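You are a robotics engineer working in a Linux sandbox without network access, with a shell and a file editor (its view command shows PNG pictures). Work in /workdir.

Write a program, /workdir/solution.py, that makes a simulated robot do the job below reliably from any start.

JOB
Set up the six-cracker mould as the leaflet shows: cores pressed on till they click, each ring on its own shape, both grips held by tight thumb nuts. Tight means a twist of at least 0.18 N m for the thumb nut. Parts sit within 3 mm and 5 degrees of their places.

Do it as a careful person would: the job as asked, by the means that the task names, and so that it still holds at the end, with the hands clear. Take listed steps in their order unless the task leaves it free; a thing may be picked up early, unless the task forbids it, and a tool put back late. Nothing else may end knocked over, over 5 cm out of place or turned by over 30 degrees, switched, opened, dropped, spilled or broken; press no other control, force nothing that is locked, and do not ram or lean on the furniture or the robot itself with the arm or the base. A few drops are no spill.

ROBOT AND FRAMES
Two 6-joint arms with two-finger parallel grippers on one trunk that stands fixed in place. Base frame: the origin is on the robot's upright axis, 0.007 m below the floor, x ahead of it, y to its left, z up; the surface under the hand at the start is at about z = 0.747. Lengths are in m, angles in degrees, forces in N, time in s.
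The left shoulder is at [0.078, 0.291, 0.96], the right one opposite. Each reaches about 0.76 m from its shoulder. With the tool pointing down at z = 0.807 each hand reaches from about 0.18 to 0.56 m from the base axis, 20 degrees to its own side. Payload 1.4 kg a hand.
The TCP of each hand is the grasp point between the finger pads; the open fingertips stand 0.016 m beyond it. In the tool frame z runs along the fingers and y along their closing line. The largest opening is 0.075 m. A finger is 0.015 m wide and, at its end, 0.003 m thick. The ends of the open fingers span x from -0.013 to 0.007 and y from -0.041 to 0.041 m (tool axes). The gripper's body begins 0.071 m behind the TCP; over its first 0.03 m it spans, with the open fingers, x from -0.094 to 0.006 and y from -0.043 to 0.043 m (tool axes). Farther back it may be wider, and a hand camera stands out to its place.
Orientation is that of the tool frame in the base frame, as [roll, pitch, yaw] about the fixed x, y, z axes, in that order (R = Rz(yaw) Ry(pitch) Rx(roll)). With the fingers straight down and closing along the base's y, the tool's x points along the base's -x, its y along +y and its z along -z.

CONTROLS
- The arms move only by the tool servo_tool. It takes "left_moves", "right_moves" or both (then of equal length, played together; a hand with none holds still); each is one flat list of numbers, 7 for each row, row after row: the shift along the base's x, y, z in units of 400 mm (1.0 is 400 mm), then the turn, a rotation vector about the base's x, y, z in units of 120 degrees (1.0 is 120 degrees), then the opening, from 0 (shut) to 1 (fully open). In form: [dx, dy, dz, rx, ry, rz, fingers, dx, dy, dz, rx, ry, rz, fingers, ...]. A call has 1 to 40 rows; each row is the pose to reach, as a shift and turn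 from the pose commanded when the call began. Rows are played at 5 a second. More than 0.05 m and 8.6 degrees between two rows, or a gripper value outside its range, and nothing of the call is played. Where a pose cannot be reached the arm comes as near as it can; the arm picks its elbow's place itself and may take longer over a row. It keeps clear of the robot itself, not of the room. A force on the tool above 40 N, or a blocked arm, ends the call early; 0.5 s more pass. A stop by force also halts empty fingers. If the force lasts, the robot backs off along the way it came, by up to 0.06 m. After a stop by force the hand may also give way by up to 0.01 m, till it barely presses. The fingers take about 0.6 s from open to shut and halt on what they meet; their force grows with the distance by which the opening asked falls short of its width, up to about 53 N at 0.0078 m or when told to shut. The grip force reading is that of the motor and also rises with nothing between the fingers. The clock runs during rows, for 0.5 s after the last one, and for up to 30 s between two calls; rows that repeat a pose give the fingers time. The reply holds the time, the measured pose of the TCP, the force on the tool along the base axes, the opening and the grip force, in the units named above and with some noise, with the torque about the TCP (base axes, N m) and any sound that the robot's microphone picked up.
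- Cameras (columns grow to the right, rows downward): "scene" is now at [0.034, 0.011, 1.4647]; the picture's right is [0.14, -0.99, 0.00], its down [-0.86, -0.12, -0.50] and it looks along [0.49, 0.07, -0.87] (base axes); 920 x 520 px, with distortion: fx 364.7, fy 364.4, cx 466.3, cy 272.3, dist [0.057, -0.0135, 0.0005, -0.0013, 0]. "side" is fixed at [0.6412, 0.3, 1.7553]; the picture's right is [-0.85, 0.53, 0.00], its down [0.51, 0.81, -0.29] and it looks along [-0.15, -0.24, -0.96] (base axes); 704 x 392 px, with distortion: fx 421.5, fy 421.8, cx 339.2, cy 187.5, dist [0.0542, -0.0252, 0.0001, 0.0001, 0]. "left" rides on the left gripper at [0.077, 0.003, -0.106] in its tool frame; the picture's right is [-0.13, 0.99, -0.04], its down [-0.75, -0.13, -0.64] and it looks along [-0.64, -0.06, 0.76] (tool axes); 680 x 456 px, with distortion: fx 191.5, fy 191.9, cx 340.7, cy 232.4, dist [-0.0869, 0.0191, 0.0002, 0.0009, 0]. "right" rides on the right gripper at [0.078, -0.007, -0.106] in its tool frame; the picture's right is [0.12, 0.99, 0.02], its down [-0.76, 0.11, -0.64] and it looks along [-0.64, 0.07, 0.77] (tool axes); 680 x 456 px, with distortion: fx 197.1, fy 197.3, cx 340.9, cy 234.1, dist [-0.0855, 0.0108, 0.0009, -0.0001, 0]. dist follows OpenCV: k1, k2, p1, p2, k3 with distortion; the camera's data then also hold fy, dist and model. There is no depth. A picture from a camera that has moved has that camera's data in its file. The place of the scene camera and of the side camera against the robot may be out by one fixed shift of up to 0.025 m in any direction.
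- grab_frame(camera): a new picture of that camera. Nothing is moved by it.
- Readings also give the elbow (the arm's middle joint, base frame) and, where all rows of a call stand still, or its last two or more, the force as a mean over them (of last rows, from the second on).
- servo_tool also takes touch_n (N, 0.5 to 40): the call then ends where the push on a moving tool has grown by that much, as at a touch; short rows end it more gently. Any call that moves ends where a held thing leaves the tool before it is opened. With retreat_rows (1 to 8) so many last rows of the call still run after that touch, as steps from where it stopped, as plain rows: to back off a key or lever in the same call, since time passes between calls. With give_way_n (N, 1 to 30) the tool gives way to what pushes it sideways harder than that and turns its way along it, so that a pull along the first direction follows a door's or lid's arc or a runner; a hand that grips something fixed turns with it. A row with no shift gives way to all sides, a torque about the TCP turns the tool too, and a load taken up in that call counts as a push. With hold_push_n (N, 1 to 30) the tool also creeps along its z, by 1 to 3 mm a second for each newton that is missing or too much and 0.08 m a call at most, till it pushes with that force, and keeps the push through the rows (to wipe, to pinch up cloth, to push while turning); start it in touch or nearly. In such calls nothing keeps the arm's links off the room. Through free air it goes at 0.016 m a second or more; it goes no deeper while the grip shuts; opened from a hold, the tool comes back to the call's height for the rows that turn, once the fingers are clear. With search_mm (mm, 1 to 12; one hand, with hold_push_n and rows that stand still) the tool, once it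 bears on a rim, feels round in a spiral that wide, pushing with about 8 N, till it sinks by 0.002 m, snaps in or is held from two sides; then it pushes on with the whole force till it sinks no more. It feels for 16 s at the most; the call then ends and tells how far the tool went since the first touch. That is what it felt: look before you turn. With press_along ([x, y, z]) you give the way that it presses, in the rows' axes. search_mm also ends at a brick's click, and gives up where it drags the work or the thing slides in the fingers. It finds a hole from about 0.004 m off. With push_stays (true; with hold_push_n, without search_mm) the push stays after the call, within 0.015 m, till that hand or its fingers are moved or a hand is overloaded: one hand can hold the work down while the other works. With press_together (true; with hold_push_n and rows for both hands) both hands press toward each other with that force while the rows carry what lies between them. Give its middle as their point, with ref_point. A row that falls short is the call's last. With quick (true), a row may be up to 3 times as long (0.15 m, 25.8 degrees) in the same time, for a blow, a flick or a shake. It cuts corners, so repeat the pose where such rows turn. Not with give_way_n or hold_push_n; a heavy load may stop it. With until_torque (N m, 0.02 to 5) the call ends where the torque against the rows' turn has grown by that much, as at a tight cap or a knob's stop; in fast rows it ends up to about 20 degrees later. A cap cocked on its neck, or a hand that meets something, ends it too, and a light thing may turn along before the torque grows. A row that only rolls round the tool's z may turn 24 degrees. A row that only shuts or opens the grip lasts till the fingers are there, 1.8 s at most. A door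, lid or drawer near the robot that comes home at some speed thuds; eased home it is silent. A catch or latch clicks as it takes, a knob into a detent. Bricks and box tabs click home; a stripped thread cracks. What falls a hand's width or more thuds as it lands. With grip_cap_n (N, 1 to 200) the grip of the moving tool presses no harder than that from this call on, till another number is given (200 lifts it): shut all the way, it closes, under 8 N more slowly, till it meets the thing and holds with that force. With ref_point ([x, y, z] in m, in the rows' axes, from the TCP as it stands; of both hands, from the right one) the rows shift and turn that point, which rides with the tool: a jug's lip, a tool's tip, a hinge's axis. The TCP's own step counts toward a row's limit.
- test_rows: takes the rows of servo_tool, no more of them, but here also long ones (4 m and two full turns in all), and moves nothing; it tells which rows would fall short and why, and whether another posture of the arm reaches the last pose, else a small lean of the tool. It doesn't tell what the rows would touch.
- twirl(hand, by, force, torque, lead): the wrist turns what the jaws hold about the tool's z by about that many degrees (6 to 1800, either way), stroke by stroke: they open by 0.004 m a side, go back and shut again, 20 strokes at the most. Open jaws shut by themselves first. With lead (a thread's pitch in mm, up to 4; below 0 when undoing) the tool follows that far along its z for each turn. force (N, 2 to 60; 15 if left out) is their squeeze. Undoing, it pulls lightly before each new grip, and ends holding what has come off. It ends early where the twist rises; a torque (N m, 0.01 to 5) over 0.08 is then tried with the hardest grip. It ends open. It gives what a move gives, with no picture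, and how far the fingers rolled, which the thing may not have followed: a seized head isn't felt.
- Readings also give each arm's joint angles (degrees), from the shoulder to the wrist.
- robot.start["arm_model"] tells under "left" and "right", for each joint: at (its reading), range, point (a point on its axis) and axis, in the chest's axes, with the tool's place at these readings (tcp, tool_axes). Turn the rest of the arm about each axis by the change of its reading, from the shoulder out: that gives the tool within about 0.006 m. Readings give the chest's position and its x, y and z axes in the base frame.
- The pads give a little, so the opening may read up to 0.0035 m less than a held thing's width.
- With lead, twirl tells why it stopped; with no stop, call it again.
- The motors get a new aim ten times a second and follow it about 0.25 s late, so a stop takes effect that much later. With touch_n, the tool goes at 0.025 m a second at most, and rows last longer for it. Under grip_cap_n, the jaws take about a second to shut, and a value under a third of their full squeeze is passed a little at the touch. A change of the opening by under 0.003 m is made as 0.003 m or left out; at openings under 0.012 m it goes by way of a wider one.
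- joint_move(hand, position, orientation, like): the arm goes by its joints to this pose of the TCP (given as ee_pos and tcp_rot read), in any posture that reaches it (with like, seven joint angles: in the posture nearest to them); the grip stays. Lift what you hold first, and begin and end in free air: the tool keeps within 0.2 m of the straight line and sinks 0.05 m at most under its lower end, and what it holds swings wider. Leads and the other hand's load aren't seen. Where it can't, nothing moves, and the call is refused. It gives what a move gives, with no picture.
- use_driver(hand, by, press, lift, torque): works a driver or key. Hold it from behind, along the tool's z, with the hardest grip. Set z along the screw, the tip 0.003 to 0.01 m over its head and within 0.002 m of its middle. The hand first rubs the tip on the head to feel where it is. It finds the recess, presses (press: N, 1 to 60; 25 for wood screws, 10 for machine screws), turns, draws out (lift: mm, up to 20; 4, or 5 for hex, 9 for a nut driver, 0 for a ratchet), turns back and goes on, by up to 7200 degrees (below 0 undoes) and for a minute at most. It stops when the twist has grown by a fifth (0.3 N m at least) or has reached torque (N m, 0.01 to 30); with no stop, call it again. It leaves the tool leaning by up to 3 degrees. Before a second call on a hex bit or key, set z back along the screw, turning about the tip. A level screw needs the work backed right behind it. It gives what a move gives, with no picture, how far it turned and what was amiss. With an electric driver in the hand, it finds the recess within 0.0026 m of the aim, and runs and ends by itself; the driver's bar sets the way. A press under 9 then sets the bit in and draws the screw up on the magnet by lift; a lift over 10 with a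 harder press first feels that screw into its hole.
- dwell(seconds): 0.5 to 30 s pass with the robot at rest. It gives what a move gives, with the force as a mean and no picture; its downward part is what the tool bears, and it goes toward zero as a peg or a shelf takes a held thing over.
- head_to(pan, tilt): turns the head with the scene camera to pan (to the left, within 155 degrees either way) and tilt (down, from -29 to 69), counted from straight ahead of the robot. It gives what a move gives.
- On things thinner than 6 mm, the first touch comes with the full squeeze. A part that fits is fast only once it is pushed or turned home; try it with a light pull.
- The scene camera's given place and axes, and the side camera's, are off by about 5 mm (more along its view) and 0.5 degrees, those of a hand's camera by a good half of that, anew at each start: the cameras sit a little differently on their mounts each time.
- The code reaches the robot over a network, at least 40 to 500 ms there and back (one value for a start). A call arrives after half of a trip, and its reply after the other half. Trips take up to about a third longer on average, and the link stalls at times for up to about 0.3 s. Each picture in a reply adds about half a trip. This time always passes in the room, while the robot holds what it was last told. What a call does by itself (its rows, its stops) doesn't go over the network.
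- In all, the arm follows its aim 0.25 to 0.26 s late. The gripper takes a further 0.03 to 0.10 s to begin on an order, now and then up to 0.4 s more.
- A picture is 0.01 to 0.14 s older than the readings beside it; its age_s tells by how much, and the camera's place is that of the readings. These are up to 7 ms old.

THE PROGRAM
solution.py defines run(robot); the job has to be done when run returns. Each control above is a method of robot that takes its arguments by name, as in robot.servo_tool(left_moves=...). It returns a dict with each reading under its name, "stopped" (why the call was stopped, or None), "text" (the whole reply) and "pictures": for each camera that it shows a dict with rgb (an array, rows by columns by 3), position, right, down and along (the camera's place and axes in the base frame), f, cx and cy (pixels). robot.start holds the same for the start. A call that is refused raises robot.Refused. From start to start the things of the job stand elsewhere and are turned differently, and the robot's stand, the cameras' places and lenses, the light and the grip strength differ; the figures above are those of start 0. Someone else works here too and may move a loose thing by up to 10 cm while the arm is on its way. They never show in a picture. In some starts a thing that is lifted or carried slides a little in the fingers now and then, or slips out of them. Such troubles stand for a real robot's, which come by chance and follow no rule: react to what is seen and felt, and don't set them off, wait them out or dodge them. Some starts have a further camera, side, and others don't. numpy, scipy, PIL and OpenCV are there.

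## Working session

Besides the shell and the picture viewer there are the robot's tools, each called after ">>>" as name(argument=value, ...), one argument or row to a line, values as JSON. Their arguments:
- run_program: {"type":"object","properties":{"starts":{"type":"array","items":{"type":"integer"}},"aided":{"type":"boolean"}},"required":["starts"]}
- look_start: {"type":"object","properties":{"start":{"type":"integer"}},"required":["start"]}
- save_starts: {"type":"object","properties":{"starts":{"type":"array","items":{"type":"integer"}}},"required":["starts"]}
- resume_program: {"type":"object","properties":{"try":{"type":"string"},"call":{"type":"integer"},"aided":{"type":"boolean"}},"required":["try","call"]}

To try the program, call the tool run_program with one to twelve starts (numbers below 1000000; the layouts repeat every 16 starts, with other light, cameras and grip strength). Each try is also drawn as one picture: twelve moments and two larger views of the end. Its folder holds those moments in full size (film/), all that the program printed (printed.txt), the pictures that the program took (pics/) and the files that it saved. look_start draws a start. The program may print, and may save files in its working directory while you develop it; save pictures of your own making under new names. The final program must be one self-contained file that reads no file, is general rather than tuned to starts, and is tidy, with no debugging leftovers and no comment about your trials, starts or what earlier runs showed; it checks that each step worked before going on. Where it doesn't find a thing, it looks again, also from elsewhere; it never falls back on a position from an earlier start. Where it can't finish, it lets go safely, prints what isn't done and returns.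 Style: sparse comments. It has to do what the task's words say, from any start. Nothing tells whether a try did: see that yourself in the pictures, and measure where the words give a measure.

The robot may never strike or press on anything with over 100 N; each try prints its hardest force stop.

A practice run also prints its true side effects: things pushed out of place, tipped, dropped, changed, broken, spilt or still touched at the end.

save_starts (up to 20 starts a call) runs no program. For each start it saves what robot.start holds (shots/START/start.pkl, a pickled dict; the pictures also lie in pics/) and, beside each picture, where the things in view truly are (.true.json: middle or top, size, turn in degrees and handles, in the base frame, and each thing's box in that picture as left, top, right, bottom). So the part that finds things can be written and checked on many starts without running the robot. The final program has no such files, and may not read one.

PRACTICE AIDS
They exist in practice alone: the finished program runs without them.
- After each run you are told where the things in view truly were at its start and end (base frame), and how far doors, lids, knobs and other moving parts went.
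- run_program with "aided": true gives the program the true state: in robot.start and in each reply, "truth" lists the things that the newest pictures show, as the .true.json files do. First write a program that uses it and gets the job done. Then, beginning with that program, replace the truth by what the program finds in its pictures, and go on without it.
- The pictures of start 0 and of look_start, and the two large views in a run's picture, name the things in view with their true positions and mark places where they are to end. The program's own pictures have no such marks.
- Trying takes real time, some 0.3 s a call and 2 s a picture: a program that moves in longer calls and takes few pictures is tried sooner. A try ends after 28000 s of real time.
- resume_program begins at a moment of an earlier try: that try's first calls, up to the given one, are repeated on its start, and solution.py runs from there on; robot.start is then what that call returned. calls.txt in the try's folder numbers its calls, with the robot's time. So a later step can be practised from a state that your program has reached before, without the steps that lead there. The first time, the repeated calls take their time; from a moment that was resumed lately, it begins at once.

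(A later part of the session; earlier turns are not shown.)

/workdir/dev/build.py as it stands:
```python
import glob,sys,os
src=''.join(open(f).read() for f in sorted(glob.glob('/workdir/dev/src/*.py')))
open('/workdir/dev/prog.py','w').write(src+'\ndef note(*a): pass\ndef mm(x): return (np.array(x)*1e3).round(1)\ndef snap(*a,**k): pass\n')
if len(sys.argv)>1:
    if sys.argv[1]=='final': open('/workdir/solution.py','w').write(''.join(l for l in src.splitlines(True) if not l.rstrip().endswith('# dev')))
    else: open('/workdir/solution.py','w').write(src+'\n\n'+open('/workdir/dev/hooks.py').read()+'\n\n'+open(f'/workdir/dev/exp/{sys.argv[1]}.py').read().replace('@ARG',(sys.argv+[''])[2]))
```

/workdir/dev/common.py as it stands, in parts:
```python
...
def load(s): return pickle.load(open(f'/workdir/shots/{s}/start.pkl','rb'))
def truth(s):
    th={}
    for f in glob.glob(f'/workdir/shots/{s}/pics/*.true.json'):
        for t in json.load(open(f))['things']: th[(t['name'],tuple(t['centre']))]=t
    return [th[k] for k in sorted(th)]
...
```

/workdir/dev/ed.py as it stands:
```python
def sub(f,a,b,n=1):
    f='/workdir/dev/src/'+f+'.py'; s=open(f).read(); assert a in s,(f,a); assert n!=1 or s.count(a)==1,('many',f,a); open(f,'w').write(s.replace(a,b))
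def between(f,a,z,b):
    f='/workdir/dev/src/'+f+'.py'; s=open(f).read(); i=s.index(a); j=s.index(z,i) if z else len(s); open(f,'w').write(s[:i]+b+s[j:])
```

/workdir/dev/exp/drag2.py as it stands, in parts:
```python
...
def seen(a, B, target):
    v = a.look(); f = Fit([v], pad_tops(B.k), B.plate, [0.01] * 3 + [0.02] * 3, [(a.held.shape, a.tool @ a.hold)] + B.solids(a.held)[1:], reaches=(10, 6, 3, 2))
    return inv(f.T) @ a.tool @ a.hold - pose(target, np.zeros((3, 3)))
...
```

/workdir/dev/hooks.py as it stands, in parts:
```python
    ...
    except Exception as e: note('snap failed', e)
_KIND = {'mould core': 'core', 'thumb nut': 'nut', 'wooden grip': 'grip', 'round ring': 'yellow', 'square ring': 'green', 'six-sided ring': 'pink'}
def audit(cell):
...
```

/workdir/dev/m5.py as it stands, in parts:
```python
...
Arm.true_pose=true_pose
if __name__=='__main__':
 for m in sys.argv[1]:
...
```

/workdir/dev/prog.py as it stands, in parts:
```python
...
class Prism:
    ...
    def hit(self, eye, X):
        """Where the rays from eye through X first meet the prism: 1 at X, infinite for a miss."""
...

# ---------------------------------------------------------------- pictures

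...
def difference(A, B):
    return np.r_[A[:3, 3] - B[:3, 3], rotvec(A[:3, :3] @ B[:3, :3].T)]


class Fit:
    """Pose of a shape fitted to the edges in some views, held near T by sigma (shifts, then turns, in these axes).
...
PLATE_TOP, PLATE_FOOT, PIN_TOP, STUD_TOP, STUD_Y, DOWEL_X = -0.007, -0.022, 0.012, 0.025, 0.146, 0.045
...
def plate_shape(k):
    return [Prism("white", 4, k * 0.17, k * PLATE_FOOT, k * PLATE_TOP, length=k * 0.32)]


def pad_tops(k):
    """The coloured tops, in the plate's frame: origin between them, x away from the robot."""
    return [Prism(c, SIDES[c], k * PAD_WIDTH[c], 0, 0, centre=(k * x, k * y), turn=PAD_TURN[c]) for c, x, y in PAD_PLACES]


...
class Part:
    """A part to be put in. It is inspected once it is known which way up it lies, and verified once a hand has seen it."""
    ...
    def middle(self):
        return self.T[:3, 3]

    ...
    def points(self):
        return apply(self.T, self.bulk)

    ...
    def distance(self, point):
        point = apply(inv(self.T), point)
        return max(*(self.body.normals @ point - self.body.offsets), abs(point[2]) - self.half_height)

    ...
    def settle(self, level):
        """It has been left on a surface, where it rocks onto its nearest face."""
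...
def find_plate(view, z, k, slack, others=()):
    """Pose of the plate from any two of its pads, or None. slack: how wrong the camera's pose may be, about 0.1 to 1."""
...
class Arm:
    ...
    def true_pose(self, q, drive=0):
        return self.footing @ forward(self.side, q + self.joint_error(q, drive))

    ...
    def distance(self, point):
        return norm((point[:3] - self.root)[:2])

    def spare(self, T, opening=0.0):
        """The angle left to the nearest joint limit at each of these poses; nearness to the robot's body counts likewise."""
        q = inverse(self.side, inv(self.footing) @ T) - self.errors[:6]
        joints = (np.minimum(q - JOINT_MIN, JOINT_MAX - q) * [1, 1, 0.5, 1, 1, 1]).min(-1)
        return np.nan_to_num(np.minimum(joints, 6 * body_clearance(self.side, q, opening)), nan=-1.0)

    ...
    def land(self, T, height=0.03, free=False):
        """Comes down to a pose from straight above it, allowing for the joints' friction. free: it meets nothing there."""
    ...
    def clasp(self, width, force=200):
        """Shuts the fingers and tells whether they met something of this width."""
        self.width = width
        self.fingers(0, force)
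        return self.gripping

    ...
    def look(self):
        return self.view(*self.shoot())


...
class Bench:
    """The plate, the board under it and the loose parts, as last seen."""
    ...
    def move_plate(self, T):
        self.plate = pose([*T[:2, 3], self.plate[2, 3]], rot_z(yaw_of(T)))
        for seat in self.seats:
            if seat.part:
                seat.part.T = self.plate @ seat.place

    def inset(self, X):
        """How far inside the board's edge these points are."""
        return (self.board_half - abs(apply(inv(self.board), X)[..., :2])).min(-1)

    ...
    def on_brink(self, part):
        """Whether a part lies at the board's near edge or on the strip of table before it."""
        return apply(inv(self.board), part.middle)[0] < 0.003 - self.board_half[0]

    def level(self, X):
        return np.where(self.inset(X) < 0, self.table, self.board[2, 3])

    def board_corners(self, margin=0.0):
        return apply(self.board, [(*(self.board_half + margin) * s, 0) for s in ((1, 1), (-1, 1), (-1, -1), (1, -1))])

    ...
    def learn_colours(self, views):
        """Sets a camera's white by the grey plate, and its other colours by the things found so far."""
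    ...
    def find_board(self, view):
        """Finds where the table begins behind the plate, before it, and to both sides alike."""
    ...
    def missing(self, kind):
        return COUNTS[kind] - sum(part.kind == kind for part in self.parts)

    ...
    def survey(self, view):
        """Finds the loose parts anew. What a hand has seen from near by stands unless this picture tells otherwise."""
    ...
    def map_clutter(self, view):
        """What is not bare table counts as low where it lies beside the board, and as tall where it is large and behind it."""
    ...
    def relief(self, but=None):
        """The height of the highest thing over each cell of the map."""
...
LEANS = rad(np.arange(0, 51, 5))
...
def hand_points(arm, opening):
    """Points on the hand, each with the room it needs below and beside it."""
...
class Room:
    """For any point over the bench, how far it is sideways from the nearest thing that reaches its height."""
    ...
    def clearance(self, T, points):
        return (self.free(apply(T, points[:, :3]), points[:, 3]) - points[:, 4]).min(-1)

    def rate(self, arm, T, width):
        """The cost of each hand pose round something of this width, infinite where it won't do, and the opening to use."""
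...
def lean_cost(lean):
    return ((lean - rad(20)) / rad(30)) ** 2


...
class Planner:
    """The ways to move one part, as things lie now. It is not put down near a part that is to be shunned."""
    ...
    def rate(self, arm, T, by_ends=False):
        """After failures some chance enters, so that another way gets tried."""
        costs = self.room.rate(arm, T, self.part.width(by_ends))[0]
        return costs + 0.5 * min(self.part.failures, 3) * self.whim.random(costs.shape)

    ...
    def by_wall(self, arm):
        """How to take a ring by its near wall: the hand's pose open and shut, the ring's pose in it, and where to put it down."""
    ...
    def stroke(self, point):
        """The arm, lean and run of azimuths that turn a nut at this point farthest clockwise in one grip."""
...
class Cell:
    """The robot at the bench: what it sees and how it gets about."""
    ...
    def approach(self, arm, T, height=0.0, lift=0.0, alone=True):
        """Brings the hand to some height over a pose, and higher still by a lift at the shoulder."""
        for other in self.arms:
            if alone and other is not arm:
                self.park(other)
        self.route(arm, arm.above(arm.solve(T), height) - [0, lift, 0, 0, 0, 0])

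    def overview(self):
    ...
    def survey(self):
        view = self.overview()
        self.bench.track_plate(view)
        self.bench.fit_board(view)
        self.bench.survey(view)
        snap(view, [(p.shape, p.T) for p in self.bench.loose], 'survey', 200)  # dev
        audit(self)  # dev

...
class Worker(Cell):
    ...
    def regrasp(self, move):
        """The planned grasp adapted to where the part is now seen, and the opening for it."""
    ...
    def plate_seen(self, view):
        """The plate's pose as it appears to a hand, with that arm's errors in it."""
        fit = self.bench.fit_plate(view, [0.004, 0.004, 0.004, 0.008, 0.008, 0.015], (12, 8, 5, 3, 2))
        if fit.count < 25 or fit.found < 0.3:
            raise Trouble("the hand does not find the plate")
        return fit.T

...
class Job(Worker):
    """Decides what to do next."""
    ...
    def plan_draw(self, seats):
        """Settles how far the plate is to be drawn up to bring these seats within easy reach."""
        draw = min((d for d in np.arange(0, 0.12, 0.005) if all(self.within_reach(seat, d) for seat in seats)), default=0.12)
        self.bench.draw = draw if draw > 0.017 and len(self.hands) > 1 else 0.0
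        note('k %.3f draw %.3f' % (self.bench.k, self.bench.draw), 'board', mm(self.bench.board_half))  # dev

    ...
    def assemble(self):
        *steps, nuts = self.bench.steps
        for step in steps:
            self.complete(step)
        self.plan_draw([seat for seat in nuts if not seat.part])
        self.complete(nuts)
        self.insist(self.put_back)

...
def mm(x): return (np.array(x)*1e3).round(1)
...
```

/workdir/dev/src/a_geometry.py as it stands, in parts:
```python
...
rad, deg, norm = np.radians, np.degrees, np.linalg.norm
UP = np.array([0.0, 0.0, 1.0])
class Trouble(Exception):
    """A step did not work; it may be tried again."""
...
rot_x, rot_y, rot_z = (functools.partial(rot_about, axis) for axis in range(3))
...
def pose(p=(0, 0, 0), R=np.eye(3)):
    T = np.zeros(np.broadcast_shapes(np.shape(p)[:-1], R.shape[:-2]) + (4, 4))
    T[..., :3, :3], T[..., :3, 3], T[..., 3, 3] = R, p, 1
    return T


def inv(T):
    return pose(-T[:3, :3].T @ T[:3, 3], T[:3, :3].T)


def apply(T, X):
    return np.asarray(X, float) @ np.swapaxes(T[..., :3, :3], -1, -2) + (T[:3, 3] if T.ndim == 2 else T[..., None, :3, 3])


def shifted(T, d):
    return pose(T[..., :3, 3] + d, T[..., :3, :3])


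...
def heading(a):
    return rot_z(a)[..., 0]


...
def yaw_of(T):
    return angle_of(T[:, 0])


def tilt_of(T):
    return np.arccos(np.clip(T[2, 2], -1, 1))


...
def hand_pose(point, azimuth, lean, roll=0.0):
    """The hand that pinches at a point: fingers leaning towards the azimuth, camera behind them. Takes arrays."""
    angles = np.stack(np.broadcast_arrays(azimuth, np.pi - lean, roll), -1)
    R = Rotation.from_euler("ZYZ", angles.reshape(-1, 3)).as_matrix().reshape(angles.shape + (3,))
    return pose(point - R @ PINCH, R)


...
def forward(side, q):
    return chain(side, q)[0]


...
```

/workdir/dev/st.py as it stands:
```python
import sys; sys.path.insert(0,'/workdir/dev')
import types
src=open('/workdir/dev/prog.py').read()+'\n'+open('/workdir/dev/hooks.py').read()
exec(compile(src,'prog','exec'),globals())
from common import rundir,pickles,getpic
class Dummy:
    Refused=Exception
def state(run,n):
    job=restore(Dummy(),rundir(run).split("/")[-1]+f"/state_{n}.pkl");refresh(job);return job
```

```bash
cd /workdir && cat dev/s5.py | head -50; cat dev/viz.py | head -30
```

```text
from data import *
import time,sys
ims=[]
for run in RUNS:
    t0=time.time();D=surveyed(run);B,v=D['B'],D['v'];G=gauge(B,D['truth']);errs=[]
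    for t in D['truth']:
        g=P.apply(G,t['centre']);p=min([p for p in B.parts if p.kind==KIND[t['name']]],key=lambda p:np.linalg.norm(p.middle-g),default=None)
        e=np.linalg.norm(p.middle-g) if p else 1;errs.append(e)
        if e>.005 or p.merit<.55 or p.lying!=(t['tilt']>60): print('   ',t['name'],t['centre'],t['tilt'],p and ((p.middle-g)*1e3).round(1),p and round(p.merit,2),p and p.lying)
    rel=P.inv(B.board)@B.plate
    print(run,len(B.parts),'med %.1f'%(np.median(errs)*1e3),'half',B.board_half/B.k,'plate',rel[:2,3],np.degrees(P.yaw_of(rel)).round(1),round(time.time()-t0,1))
    ims.append(draw(v,[(p.shape,p.T) for p in B.parts]+[([P.Prism('board',4,2*B.board_half[0],0,0,length=2*B.board_half[1])],B.board,(0,0,255))],around(v,B.board[:3,3],165,110),2,run))
sheet(ims,3)
from common import *
import prog as P
def campose(p):
    u,_,v=np.linalg.svd(np.array([p['right'],p['down'],p['along']]).T);return P.pose(p['position'],u@v)
def draw(view,items,box=None,k=2,label=''):
    im=view.rgb[...,::-1].astype(np.uint8).copy()
    b=cv2.Canny((view.blind*255).astype(np.uint8),50,100)>0;im[b]=(255,128,0)
    if box is None: box=(0,0,im.shape[1],im.shape[0])
    x0,y0,x1,y1=map(int,box);im=np.pad(im,((600,600),(600,600),(0,0)))[y0+600:y1+600,x0+600:x1+600]
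    im=cv2.resize(im,None,fx=k,fy=k,interpolation=cv2.INTER_CUBIC)
    for shape,T,*c in items:
        X,o,_=P.outline(view,shape,T,gap=1.5)
        for u in (view.project(P.apply(T,X))-[x0,y0]+.5)*k-.5:
            if abs(u).max()<5000: cv2.circle(im,tuple((u*16).astype(int)),10,c[0] if c else (255,255,0),-1,cv2.LINE_AA,4)
    cv2.putText(im,str(label),(4,16),0,0.5,(0,255,0),2)
    return im
def around(view,p,w,h=None):
    c=np.clip(view.project(np.array(p,float)),-200,1000);h=h or w;return(int(c[0])-w,int(c[1])-h,int(c[0])+w,int(c[1])+h)
def sheet(ims,cols,f='/workdir/dev/t.png'):
    H=max(i.shape[0] for i in ims);W=max(i.shape[1] for i in ims)
    ims=[np.pad(i,((0,H-i.shape[0]),(0,W-i.shape[1]),(0,0))) for i in ims]
    while len(ims)%cols: ims.append(np.zeros((H,W,3),np.uint8))
    cv2.imwrite(f,np.vstack([np.hstack(ims[j:j+cols]) for j in range(0,len(ims),cols)]))
CC={'white':(255,255,255),'board':(90,130,160),'table':(160,90,40),'green':(0,200,0),'pink':(200,80,255),'yellow':(0,255,255),'brown':(0,0,170)}
def classes(view):
    return np.clip(sum(view.likeness(c)[...,None]*np.array(v) for c,v in CC.items()),0,255).astype(np.uint8)
def plane(view,T,k,o,u,v,ur,vr,res=0.1,grid=5):
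    """o,ur,vr in nominal mm in frame T"""
    us=np.arange(ur[0],ur[1],res);vs=np.arange(vr[1],vr[0],-res)
    X=(np.array(o)+us[None,:,None]*np.array(u)+vs[:,None,None]*np.array(v))*k/1000
```

```bash
cd /workdir && cat > dev/n1.py <<'EOF'
# benches from the saved starts -> dev/ds/bench_N.pkl (plain data)
from st import *
import common,pickle,os
for s in map(int,sys.argv[1:]):
  try:
    S=common.load(s);T=[t for t in common.truth(s) if t['name'] in _KIND];g=[t for t in T if t['name']=='wooden grip'][0];k=max(g['size'])/.13
    class R:
        start=S
        def grab_frame(self,camera): return S
    c=Cell(R());c.park=lambda a:None;snap=note=lambda *a,**k:None
    v=c.overview();z=g['centre'][2]+.012*k;f=find_plate(v,z,k,.15)
    lev=pose(f.T[:3,3],rot_z(yaw_of(f.T)));B=Bench(Fit([v],pad_tops(k),lev,[.03]*3+[1e-4,1e-4,.1],reaches=(2,2)).T,k)
    for _ in range(2):
        B.learn_colours([v]);B.find_board(v);B.parts=[];B.survey(v)
    d=np.zeros(3)
    for _ in range(3): d=np.median([min((np.array(t['centre'])-p.middle for t in T if _KIND[t['name']]==p.kind),key=lambda e:norm(e-d)) for p in B.parts],0)
    v.T=shifted(v.T,d);B2=Bench(shifted(B.plate,d),k);B2.board,B2.board_half=shifted(B.board,d),B.board_half
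    B2.parts=[Part(p.kind,k,shifted(p.T,d)) for p in B.parts];n=len(B2.parts)
    for t in T:
        if all(norm(p.middle-t['centre'])>.012 for p in B2.parts) and B2.missing(_KIND[t['name']]):
            B2.parts.append(Part(_KIND[t['name']],k,pose(t['centre'],rot_z(rad(t['yaw']))@rot_y(np.pi/2*(t['tilt']>60)))))
    B2.map_clutter(v)
    pickle.dump(dict(k=k,plate=B2.plate,board=B2.board,half=B2.board_half,corner=B2.corner,clutter=B2.clutter.astype(np.float32),parts=[(p.kind,p.T) for p in B2.parts],start={a:b for a,b in S.items() if a!='pictures'}),open(f'/workdir/dev/ds/bench_{s}.pkl','wb'))
    print(s,n,len(B2.parts),mm(d).round(),mm(B2.board_half).round(),'brink',sum(B2.on_brink(p) for p in B2.parts),'lying',sum(p.lying for p in B2.parts),flush=True)
  except Exception as e: print(s,'ERR',repr(e))
EOF
python3 dev/n1.py $(seq 0 15) > /tmp/a & python3 dev/n1.py $(seq 16 31) > /tmp/b; wait; paste /tmp/a /tmp/b
```

```text
0 ERR NameError("name '_KIND' is not defined")	16 ERR NameError("name '_KIND' is not defined")
1 ERR NameError("name '_KIND' is not defined")	17 ERR NameError("name '_KIND' is not defined")
2 ERR NameError("name '_KIND' is not defined")	18 ERR NameError("name '_KIND' is not defined")
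3 ERR NameError("name '_KIND' is not defined")	19 ERR NameError("name '_KIND' is not defined")
4 ERR NameError("name '_KIND' is not defined")	20 ERR NameError("name '_KIND' is not defined")
5 ERR NameError("name '_KIND' is not defined")	21 ERR NameError("name '_KIND' is not defined")
6 ERR NameError("name '_KIND' is not defined")	22 ERR NameError("name '_KIND' is not defined")
7 ERR NameError("name '_KIND' is not defined")	23 ERR NameError("name '_KIND' is not defined")
8 ERR NameError("name '_KIND' is not defined")	24 ERR NameError("name '_KIND' is not defined")
9 ERR NameError("name '_KIND' is not defined")	25 ERR NameError("name '_KIND' is not defined")
10 ERR NameError("name '_KIND' is not defined")	26 ERR NameError("name '_KIND' is not defined")
11 ERR NameError("name '_KIND' is not defined")	27 ERR NameError("name '_KIND' is not defined")
12 ERR NameError("name '_KIND' is not defined")	28 ERR NameError("name '_KIND' is not defined")
13 ERR NameError("name '_KIND' is not defined")	29 ERR NameError("name '_KIND' is not defined")
14 ERR NameError("name '_KIND' is not defined")	30 ERR NameError("name '_KIND' is not defined")
15 ERR NameError("name '_KIND' is not defined")	31 ERR NameError("name '_KIND' is not defined")
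```

```bash
cd /workdir && cat >> dev/st.py <<'EOF'
KIND=_KIND
def snap(*a,**k): pass
NOTES=[]
def note(*a): NOTES.append(' '.join(map(str,a)))
EOF
sed -i 's/_KIND/KIND/g' dev/n1.py; python3 dev/n1.py $(seq 0 15) > /tmp/a & python3 dev/n1.py $(seq 16 31) > /tmp/b; wait; paste /tmp/a /tmp/b
```

```text
0 12 16 [-19.  -2.  -8.] [165. 286.] brink 2 lying 5	16 14 16 [ 6. -8.  2.] [165. 286.] brink 2 lying 5
1 13 16 [ 12. -10.   2.] [187. 283.] brink 1 lying 5	17 14 16 [-3. -8. -6.] [187. 283.] brink 1 lying 6
2 13 16 [ -8.  10. -16.] [184. 410.] brink 0 lying 3	18 ERR AttributeError("'NoneType' object has no attribute 'T'")
3 10 16 [-17.  -4.  -4.] [175. 303.] brink 1 lying 5	19 14 16 [12. -9.  1.] [174. 303.] brink 1 lying 4
4 13 16 [-2.  5. 13.] [168. 278.] brink 2 lying 4	20 10 16 [-14. -15. -12.] [166. 275.] brink 1 lying 5
5 10 16 [ 16.   3. -11.] [182. 279.] brink 1 lying 4	21 16 16 [23.  8. -9.] [182. 280.] brink 0 lying 4
6 14 16 [-3.  7. 12.] [178. 307.] brink 0 lying 2	22 11 16 [-8.  2.  7.] [178. 306.] brink 1 lying 3
7 10 16 [-15.  -3.   4.] [176. 297.] brink 0 lying 2	23 13 16 [-10.  -7.  -8.] [177. 296.] brink 0 lying 2
8 14 16 [-18.  -4.   7.] [166. 301.] brink 3 lying 5	24 16 16 [ 0. -7.  5.] [166. 301.] brink 3 lying 5
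9 11 16 [11. -2. -6.] [187. 311.] brink 1 lying 3	25 9 16 [-12. -15.  -7.] [187. 304.] brink 1 lying 4
10 8 16 [ 18.  -7. -18.] [177. 294.] brink 1 lying 6	26 13 16 [-13.  -3.   2.] [177. 289.] brink 0 lying 5
11 14 16 [-1.  4. -7.] [158. 288.] brink 0 lying 3	27 15 16 [20.  5. -6.] [159. 287.] brink 0 lying 2
12 14 16 [3. 2. 0.] [167. 284.] brink 1 lying 4	28 14 16 [-13.  14.   4.] [165. 284.] brink 1 lying 4
13 13 16 [ -9.   0. -11.] [166. 280.] brink 0 lying 4	29 10 16 [  2.  11. -29.] [165. 286.] brink 1 lying 4
14 14 16 [11. -5. -1.] [171. 308.] brink 0 lying 2	30 12 16 [ -4.  -4. -10.] [171. 308.] brink 1 lying 3
15 13 16 [  8. -14.  -0.] [186. 318.] brink 0 lying 6	31 12 16 [ -5. -18.  -1.] [186. 316.] brink 1 lying 6
```

```bash
cd /workdir && cat > dev/n2.py <<'EOF'
# logic simulator: n2.py bench:seed ...  (v = verbose)
from st import *
import st,pickle,time,io
def foot(X): return cv2.convexHull((X[:,:2]*1000).astype(np.float32))[:,0]/1000
def overlap(A,B):
    best=None
    for P in (A,B):
        e=np.roll(P,-1,0)-P;n=np.c_[e[:,1],-e[:,0]];n/=norm(n,axis=1,keepdims=True)+1e-12;n=np.vstack([n,-n])
        d=(A@n.T).max(0)-(B@n.T).min(0);i=d.argmin()
        if d[i]<=0: return None
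        if best is None or d[i]<best[0]: best=(d[i],n[i])
    return best
class Sim(Job):
    skip=0
    def __init__(s,n,seed):
        D=pickle.load(open(f'/workdir/dev/ds/bench_{n}.pkl','rb'));s.rng=r=np.random.default_rng(seed*100+n)
        Job.__init__(s,type('R',(),dict(start=D['start'],n=0,Refused=KeyError))());B=s.bench=Bench(D['plate'],D['k'])
        B.board,B.board_half,B.corner,B.clutter=D['board'],np.minimum(D['half'],[1,.325]),D['corner'],D['clutter'].astype(float).round(4);B.parts=[Part(k,B.k,T) for k,T in D['parts']]
        s.hands=[a for a in s.arms if a.distance(B.plate[:3,3])<.8];s.origin=B.plate;s.log=[];s.when=r.integers(0,14) if seed else -1
        if seed:
            for a in s.arms:
                a.errors[3:6]=rad(r.normal(0,2.6,3));a.errors[24:27]=(forward(a.side,a.q)-a.true_pose(a.q))[:3,3]
            for p in B.parts:
                if p.kind=='core':
                    R=rot_z(r.uniform(0,6.3))@rot_y(np.pi/2) if r.random()<.72 else rot_x(np.pi*(r.random()<.1))
                    s.shift(p,0.008,R)
    def shift(s,p,d,R):
        B,old=s.bench,p.T
        for _ in range(40):
            p.T=pose(old[:3,3]+d*heading(s.rng.uniform(0,6.3)),R);ins=B.inset(p.middle);p.T[2,3]=B.level(p.middle)+(p.half_width if p.lying else p.half_height)
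            if ins<-.025 or (ins<0 and B.inset(p.points).max()>0) or ins<.03 and p.kind=='grip': continue
            if not any(overlap(foot(X),foot(p.points)) for X in [o.points for o in B.loose if o is not p]+[apply(B.plate,plate_shape(B.k)[0].points)]): return
        p.T=old
    def survey(s):
        s.robot.n+=1
        if s.robot.n==s.when:
            kind=[t for t in s.bench.seats if not t.part][0].kind;c=[p for p in s.bench.loose if p.kind==kind];p=c[s.rng.integers(len(c))]
            s.shift(p,s.rng.uniform(.03,.07),rot_z(s.rng.normal(0,.5))@p.T[:3,:3]);p.verified=False
    def sweep(s): pass
    def recover(s):
        for a in s.arms: a.held=None
    def look_at(s,*a,**k): return None
    def locate(s,p,*a): p.verified=True
    def inspect(s,p): p.inspected=p.verified=True
    def take(s,m):
        T,o=s.regrasp(m);m.arm.held,m.arm.hold=m.part,inv(T)@m.part.T;m.part.verified=True
        room=Room(s.bench,m.part).clearance(T,hand_points(m.arm,o))
        s.log.append(f"{m.part.kind[0].upper() if m.seat else m.part.kind[0]}{'r'*(m.part.kind=='grip')}{'e'*bool(m.by_ends)}{m.cost:.0f}"+(f'@{deg(m.lean):.0f}' if m.seat and m.lean>rad(41 if m.part.kind!='nut' else 31) else '')+'!'*bool(room<.0025))
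    def set_down(s,arm,place):
        p=arm.held;p.T=shifted(place@arm.hold,s.rng.normal(0,.002,3));p.settle(s.bench.board[2,3]);arm.held=None
    def put_in(s,m):
        m.seat.part,m.part.seat,m.seat.done,m.arm.held=m.part,m.seat,m.seat.kind!='nut',None;m.part.T=s.bench.plate@m.seat.place
    def tighten(s,seat):
        a,l,az=Planner(s.bench,s.hands,seat.part).stroke(apply(s.bench.plate,seat.place[:3,3]+seat.part.pinch-.003*UP));seat.done=True;s.log.append(f't{deg(l):.0f}/{len(az)*7-7}')
    def fetch(s,ring):
        arm=min(s.hands,key=lambda h:h.distance(ring.middle));s.log.append(f'wall{arm.distance(ring.middle)*1e3:.0f}')
        a,b,arm.hold,place=Planner(s.bench,s.hands,ring).by_wall(arm);arm.held=ring;s.set_down(arm,place)
    def slide_plate(s,d):
        B=s.bench;s.log.append(f'slide{d*1e3:.0f}');list(s.plate_holds(d));way=B.plate[:3,0];n=int(abs(d)/.002)+1;share=.16 if d<0 else .45
        for _ in range(n):
            B.move_plate(shifted(B.plate,way*d/n));B.board=shifted(B.board,way*d/n*share)
            for p in B.loose:
                if B.inset(p.middle)>0: p.T=shifted(p.T,way*d/n*share)
            todo=[(None,foot(apply(B.plate,plate_shape(B.k)[0].points))),('board',foot(B.board_corners()))];seen=[]
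            while todo:
                o,A=todo.pop()
                for p in B.loose:
                    if p in seen or o=='board' and B.inset(p.middle)>0: continue
                    F=foot(p.points);hit=overlap(A,F)
                    if hit:
                        area,I=cv2.intersectConvexConvex((A*1000).astype(np.float32),(F*1000).astype(np.float32))
                        c=I[:,0].mean(0)/1000-p.middle[:2] if I is not None else np.zeros(2);arm=c[0]*hit[1][1]-c[1]*hit[1][0];g=(p.body.radius*.55)**2
                        lam=hit[0]/(1+arm**2/g);p.T=pose(p.middle+np.r_[lam*hit[1],0],rot_z(lam*arm/g)@p.T[:3,:3]);seen.append(p);todo.append((p,foot(p.points)))
        for p in B.loose:
            if B.inset(p.middle)<0 and p.points[:,2].min()>B.table+.005: p.T=shifted(p.T,(B.table-B.board[2,3])*UP);s.log.append('OFF-'+p.kind)
    def picture(s):
        B=s.bench;h=B.relief();im=cv2.applyColorMap(np.clip((h-B.table)/.05*255,0,255).astype(np.uint8),cv2.COLORMAP_TURBO)[::-1,::-1]
        return np.ascontiguousarray(im[170:530,90:610])
st.save=lambda *a:None
def go(n,seed,v=False):
    t=time.time();s=Sim(n,seed);NOTES.clear();s.first=s.picture()
    try:
        with contextlib.redirect_stdout(io.StringIO()):
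            s.plan_draw([t for t in s.bench.seats if t.kind!='nut']);s.assemble()
        r='ok'
    except Trouble as e: r='FAIL '+str(e)
    print(f'{n}:{seed}',r,f'{time.time()-t:.0f}s',sum(x.startswith('TROUBLE') for x in NOTES) or '',' '.join(x for x in s.log if not (len(x)<4 and x[0].isupper() and x[-1] in '012')),flush=True)
    if v: print('\n'.join(x[:170] for x in NOTES[-v:]))
    return s
if __name__=='__main__':
    st.MOST_SETBACKS=3;v=[int(a[1:]) for a in sys.argv[1:] if a[0]=='v'];S=[go(*map(int,a.split(':')),v and v[0]) for a in sys.argv[1:] if ':' in a]
    if v: cv2.imwrite('/workdir/dev/t.png',np.vstack([np.hstack([s.first,s.picture()]) for s in S[:4]]))
EOF
cat > dev/e43.py <<'EOF'
from ed import *
between('i_handling','    def slide_plate(','        told = np.zeros(2)','''    def plate_holds(self, distance):
        """How each hand takes the plate to slide it: by a near dowel, or by the grip on that."""
        bench, room = self.bench, Room(self.bench)
        for arm, seat in zip(self.arms, bench.steps[2]):
            height, width = (0.008, 0.036) if seat.part else (0.005, 0.006)
            poses = bench.plate @ hand_pose(bench.k * np.array([-DOWEL_X, -arm.side * STUD_Y, height]), 0, LEANS)
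            costs, openings = room.rate(arm, poses, bench.k * width)
            costs[arm.spare(shifted(poses, (distance + 0.015) * bench.plate[:3, 0])) < 0] += 10
            best = (costs + lean_cost(LEANS - rad(25))).argmin()
            if costs[best] == np.inf:
                raise Trouble("there is no room to take the plate")
            yield arm, poses[best], openings[best], bench.k * width

    def slide_plate(self, distance):
        """Both hands lead the plate away from the robot by a distance."""
        bench, way, holds = self.bench, self.bench.plate[:3, 0], {}
        for arm, T, opening, width in list(self.plate_holds(distance)):
            arm.opening = opening
            self.approach(arm, T, 0.035, alone=False)
            holds[arm] = self.plate_seen(arm.look()) @ inv(bench.plate) @ T
            arm.land(holds[arm])
            note('  at plate', mm(difference(arm.tool, holds[arm])[:3]))  # dev
            if not arm.clasp(width):
                raise Trouble("the fingers did not close on the plate")
            note('slide', mm(distance), arm.name, deg(np.pi - tilt_of(T)).round(), mm(arm.gap), 'board', mm(bench.board[:2, 3]))  # dev
''')
EOF
cd dev && python3 e43.py && cd .. && python3 dev/build.py full "{'limit':4200,'troubles':4}"; export OMP_NUM_THREADS=1 OPENBLAS_NUM_THREADS=1; python3 dev/n2.py $(for i in 0 1 2 3 4 5 6 7; do echo $i:0; done) > /tmp/a 2>&1 & python3 dev/n2.py $(for i in 8 9 10 11 12 13 14 15; do echo $i:0; done) > /tmp/b 2>&1; wait; cat /tmp/a /tmp/b
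```

```text
Traceback (most recent call last):
  File "/workdir/dev/n2.py", line 91, in <module>
    st.MOST_SETBACKS=3;v=[int(a[1:]) for a in sys.argv[1:] if a[0]=='v'];S=[go(*map(int,a.split(':')),v and v[0]) for a in sys.argv[1:] if ':' in a]
                                                                            ~~^^^^^^^^^^^^^^^^^^^^^^^^^^^^^^^^^^^
  File "/workdir/dev/n2.py", line 84, in go
    s.plan_draw([t for t in s.bench.seats if t.kind!='nut']);s.assemble()
                                                             ~~~~~~~~~~^^
  File "prog", line 2177, in assemble
  File "prog", line 2158, in complete
  File "prog", line 2133, in attempt
  File "prog", line 2123, in advance
  File "prog", line 2123, in <genexpr>
  File "prog", line 2068, in deliver
  File "prog", line 1450, in to_spot
  File "prog", line 1435, in handiness
  File "prog", line 1412, in seatings
  File "prog", line 1406, in best_by_lean
  File "prog", line 1400, in rate
  File "prog", line 1347, in rate
  File "prog", line 1316, in hand_points
TypeError: 'NoneType' object is not subscriptable
Traceback (most recent call last):
  File "/workdir/dev/n2.py", line 91, in <module>
    st.MOST_SETBACKS=3;v=[int(a[1:]) for a in sys.argv[1:] if a[0]=='v'];S=[go(*map(int,a.split(':')),v and v[0]) for a in sys.argv[1:] if ':' in a]
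                                                                            ~~^^^^^^^^^^^^^^^^^^^^^^^^^^^^^^^^^^^
  File "/workdir/dev/n2.py", line 84, in go
    s.plan_draw([t for t in s.bench.seats if t.kind!='nut']);s.assemble()
                                                             ~~~~~~~~~~^^
  File "prog", line 2177, in assemble
  File "prog", line 2158, in complete
  File "prog", line 2133, in attempt
  File "prog", line 2123, in advance
  File "prog", line 2123, in <genexpr>
  File "prog", line 2068, in deliver
  File "prog", line 1450, in to_spot
  File "prog", line 1435, in handiness
  File "prog", line 1412, in seatings
  File "prog", line 1406, in best_by_lean
  File "prog", line 1400, in rate
  File "prog", line 1347, in rate
  File "prog", line 1316, in hand_points
TypeError: 'NoneType' object is not subscriptable
```

```bash
cd /workdir && wc -l dev/src/*.py
```

```text
   164 dev/src/a_geometry.py
   328 dev/src/b_vision.py
   190 dev/src/c_parts.py
   251 dev/src/d_arm.py
    79 dev/src/e_calib.py
   278 dev/src/f_bench.py
   236 dev/src/g_plan.py
   192 dev/src/h_cell.py
   313 dev/src/i_handling.py
   166 dev/src/j_job.py
  2197 total
```

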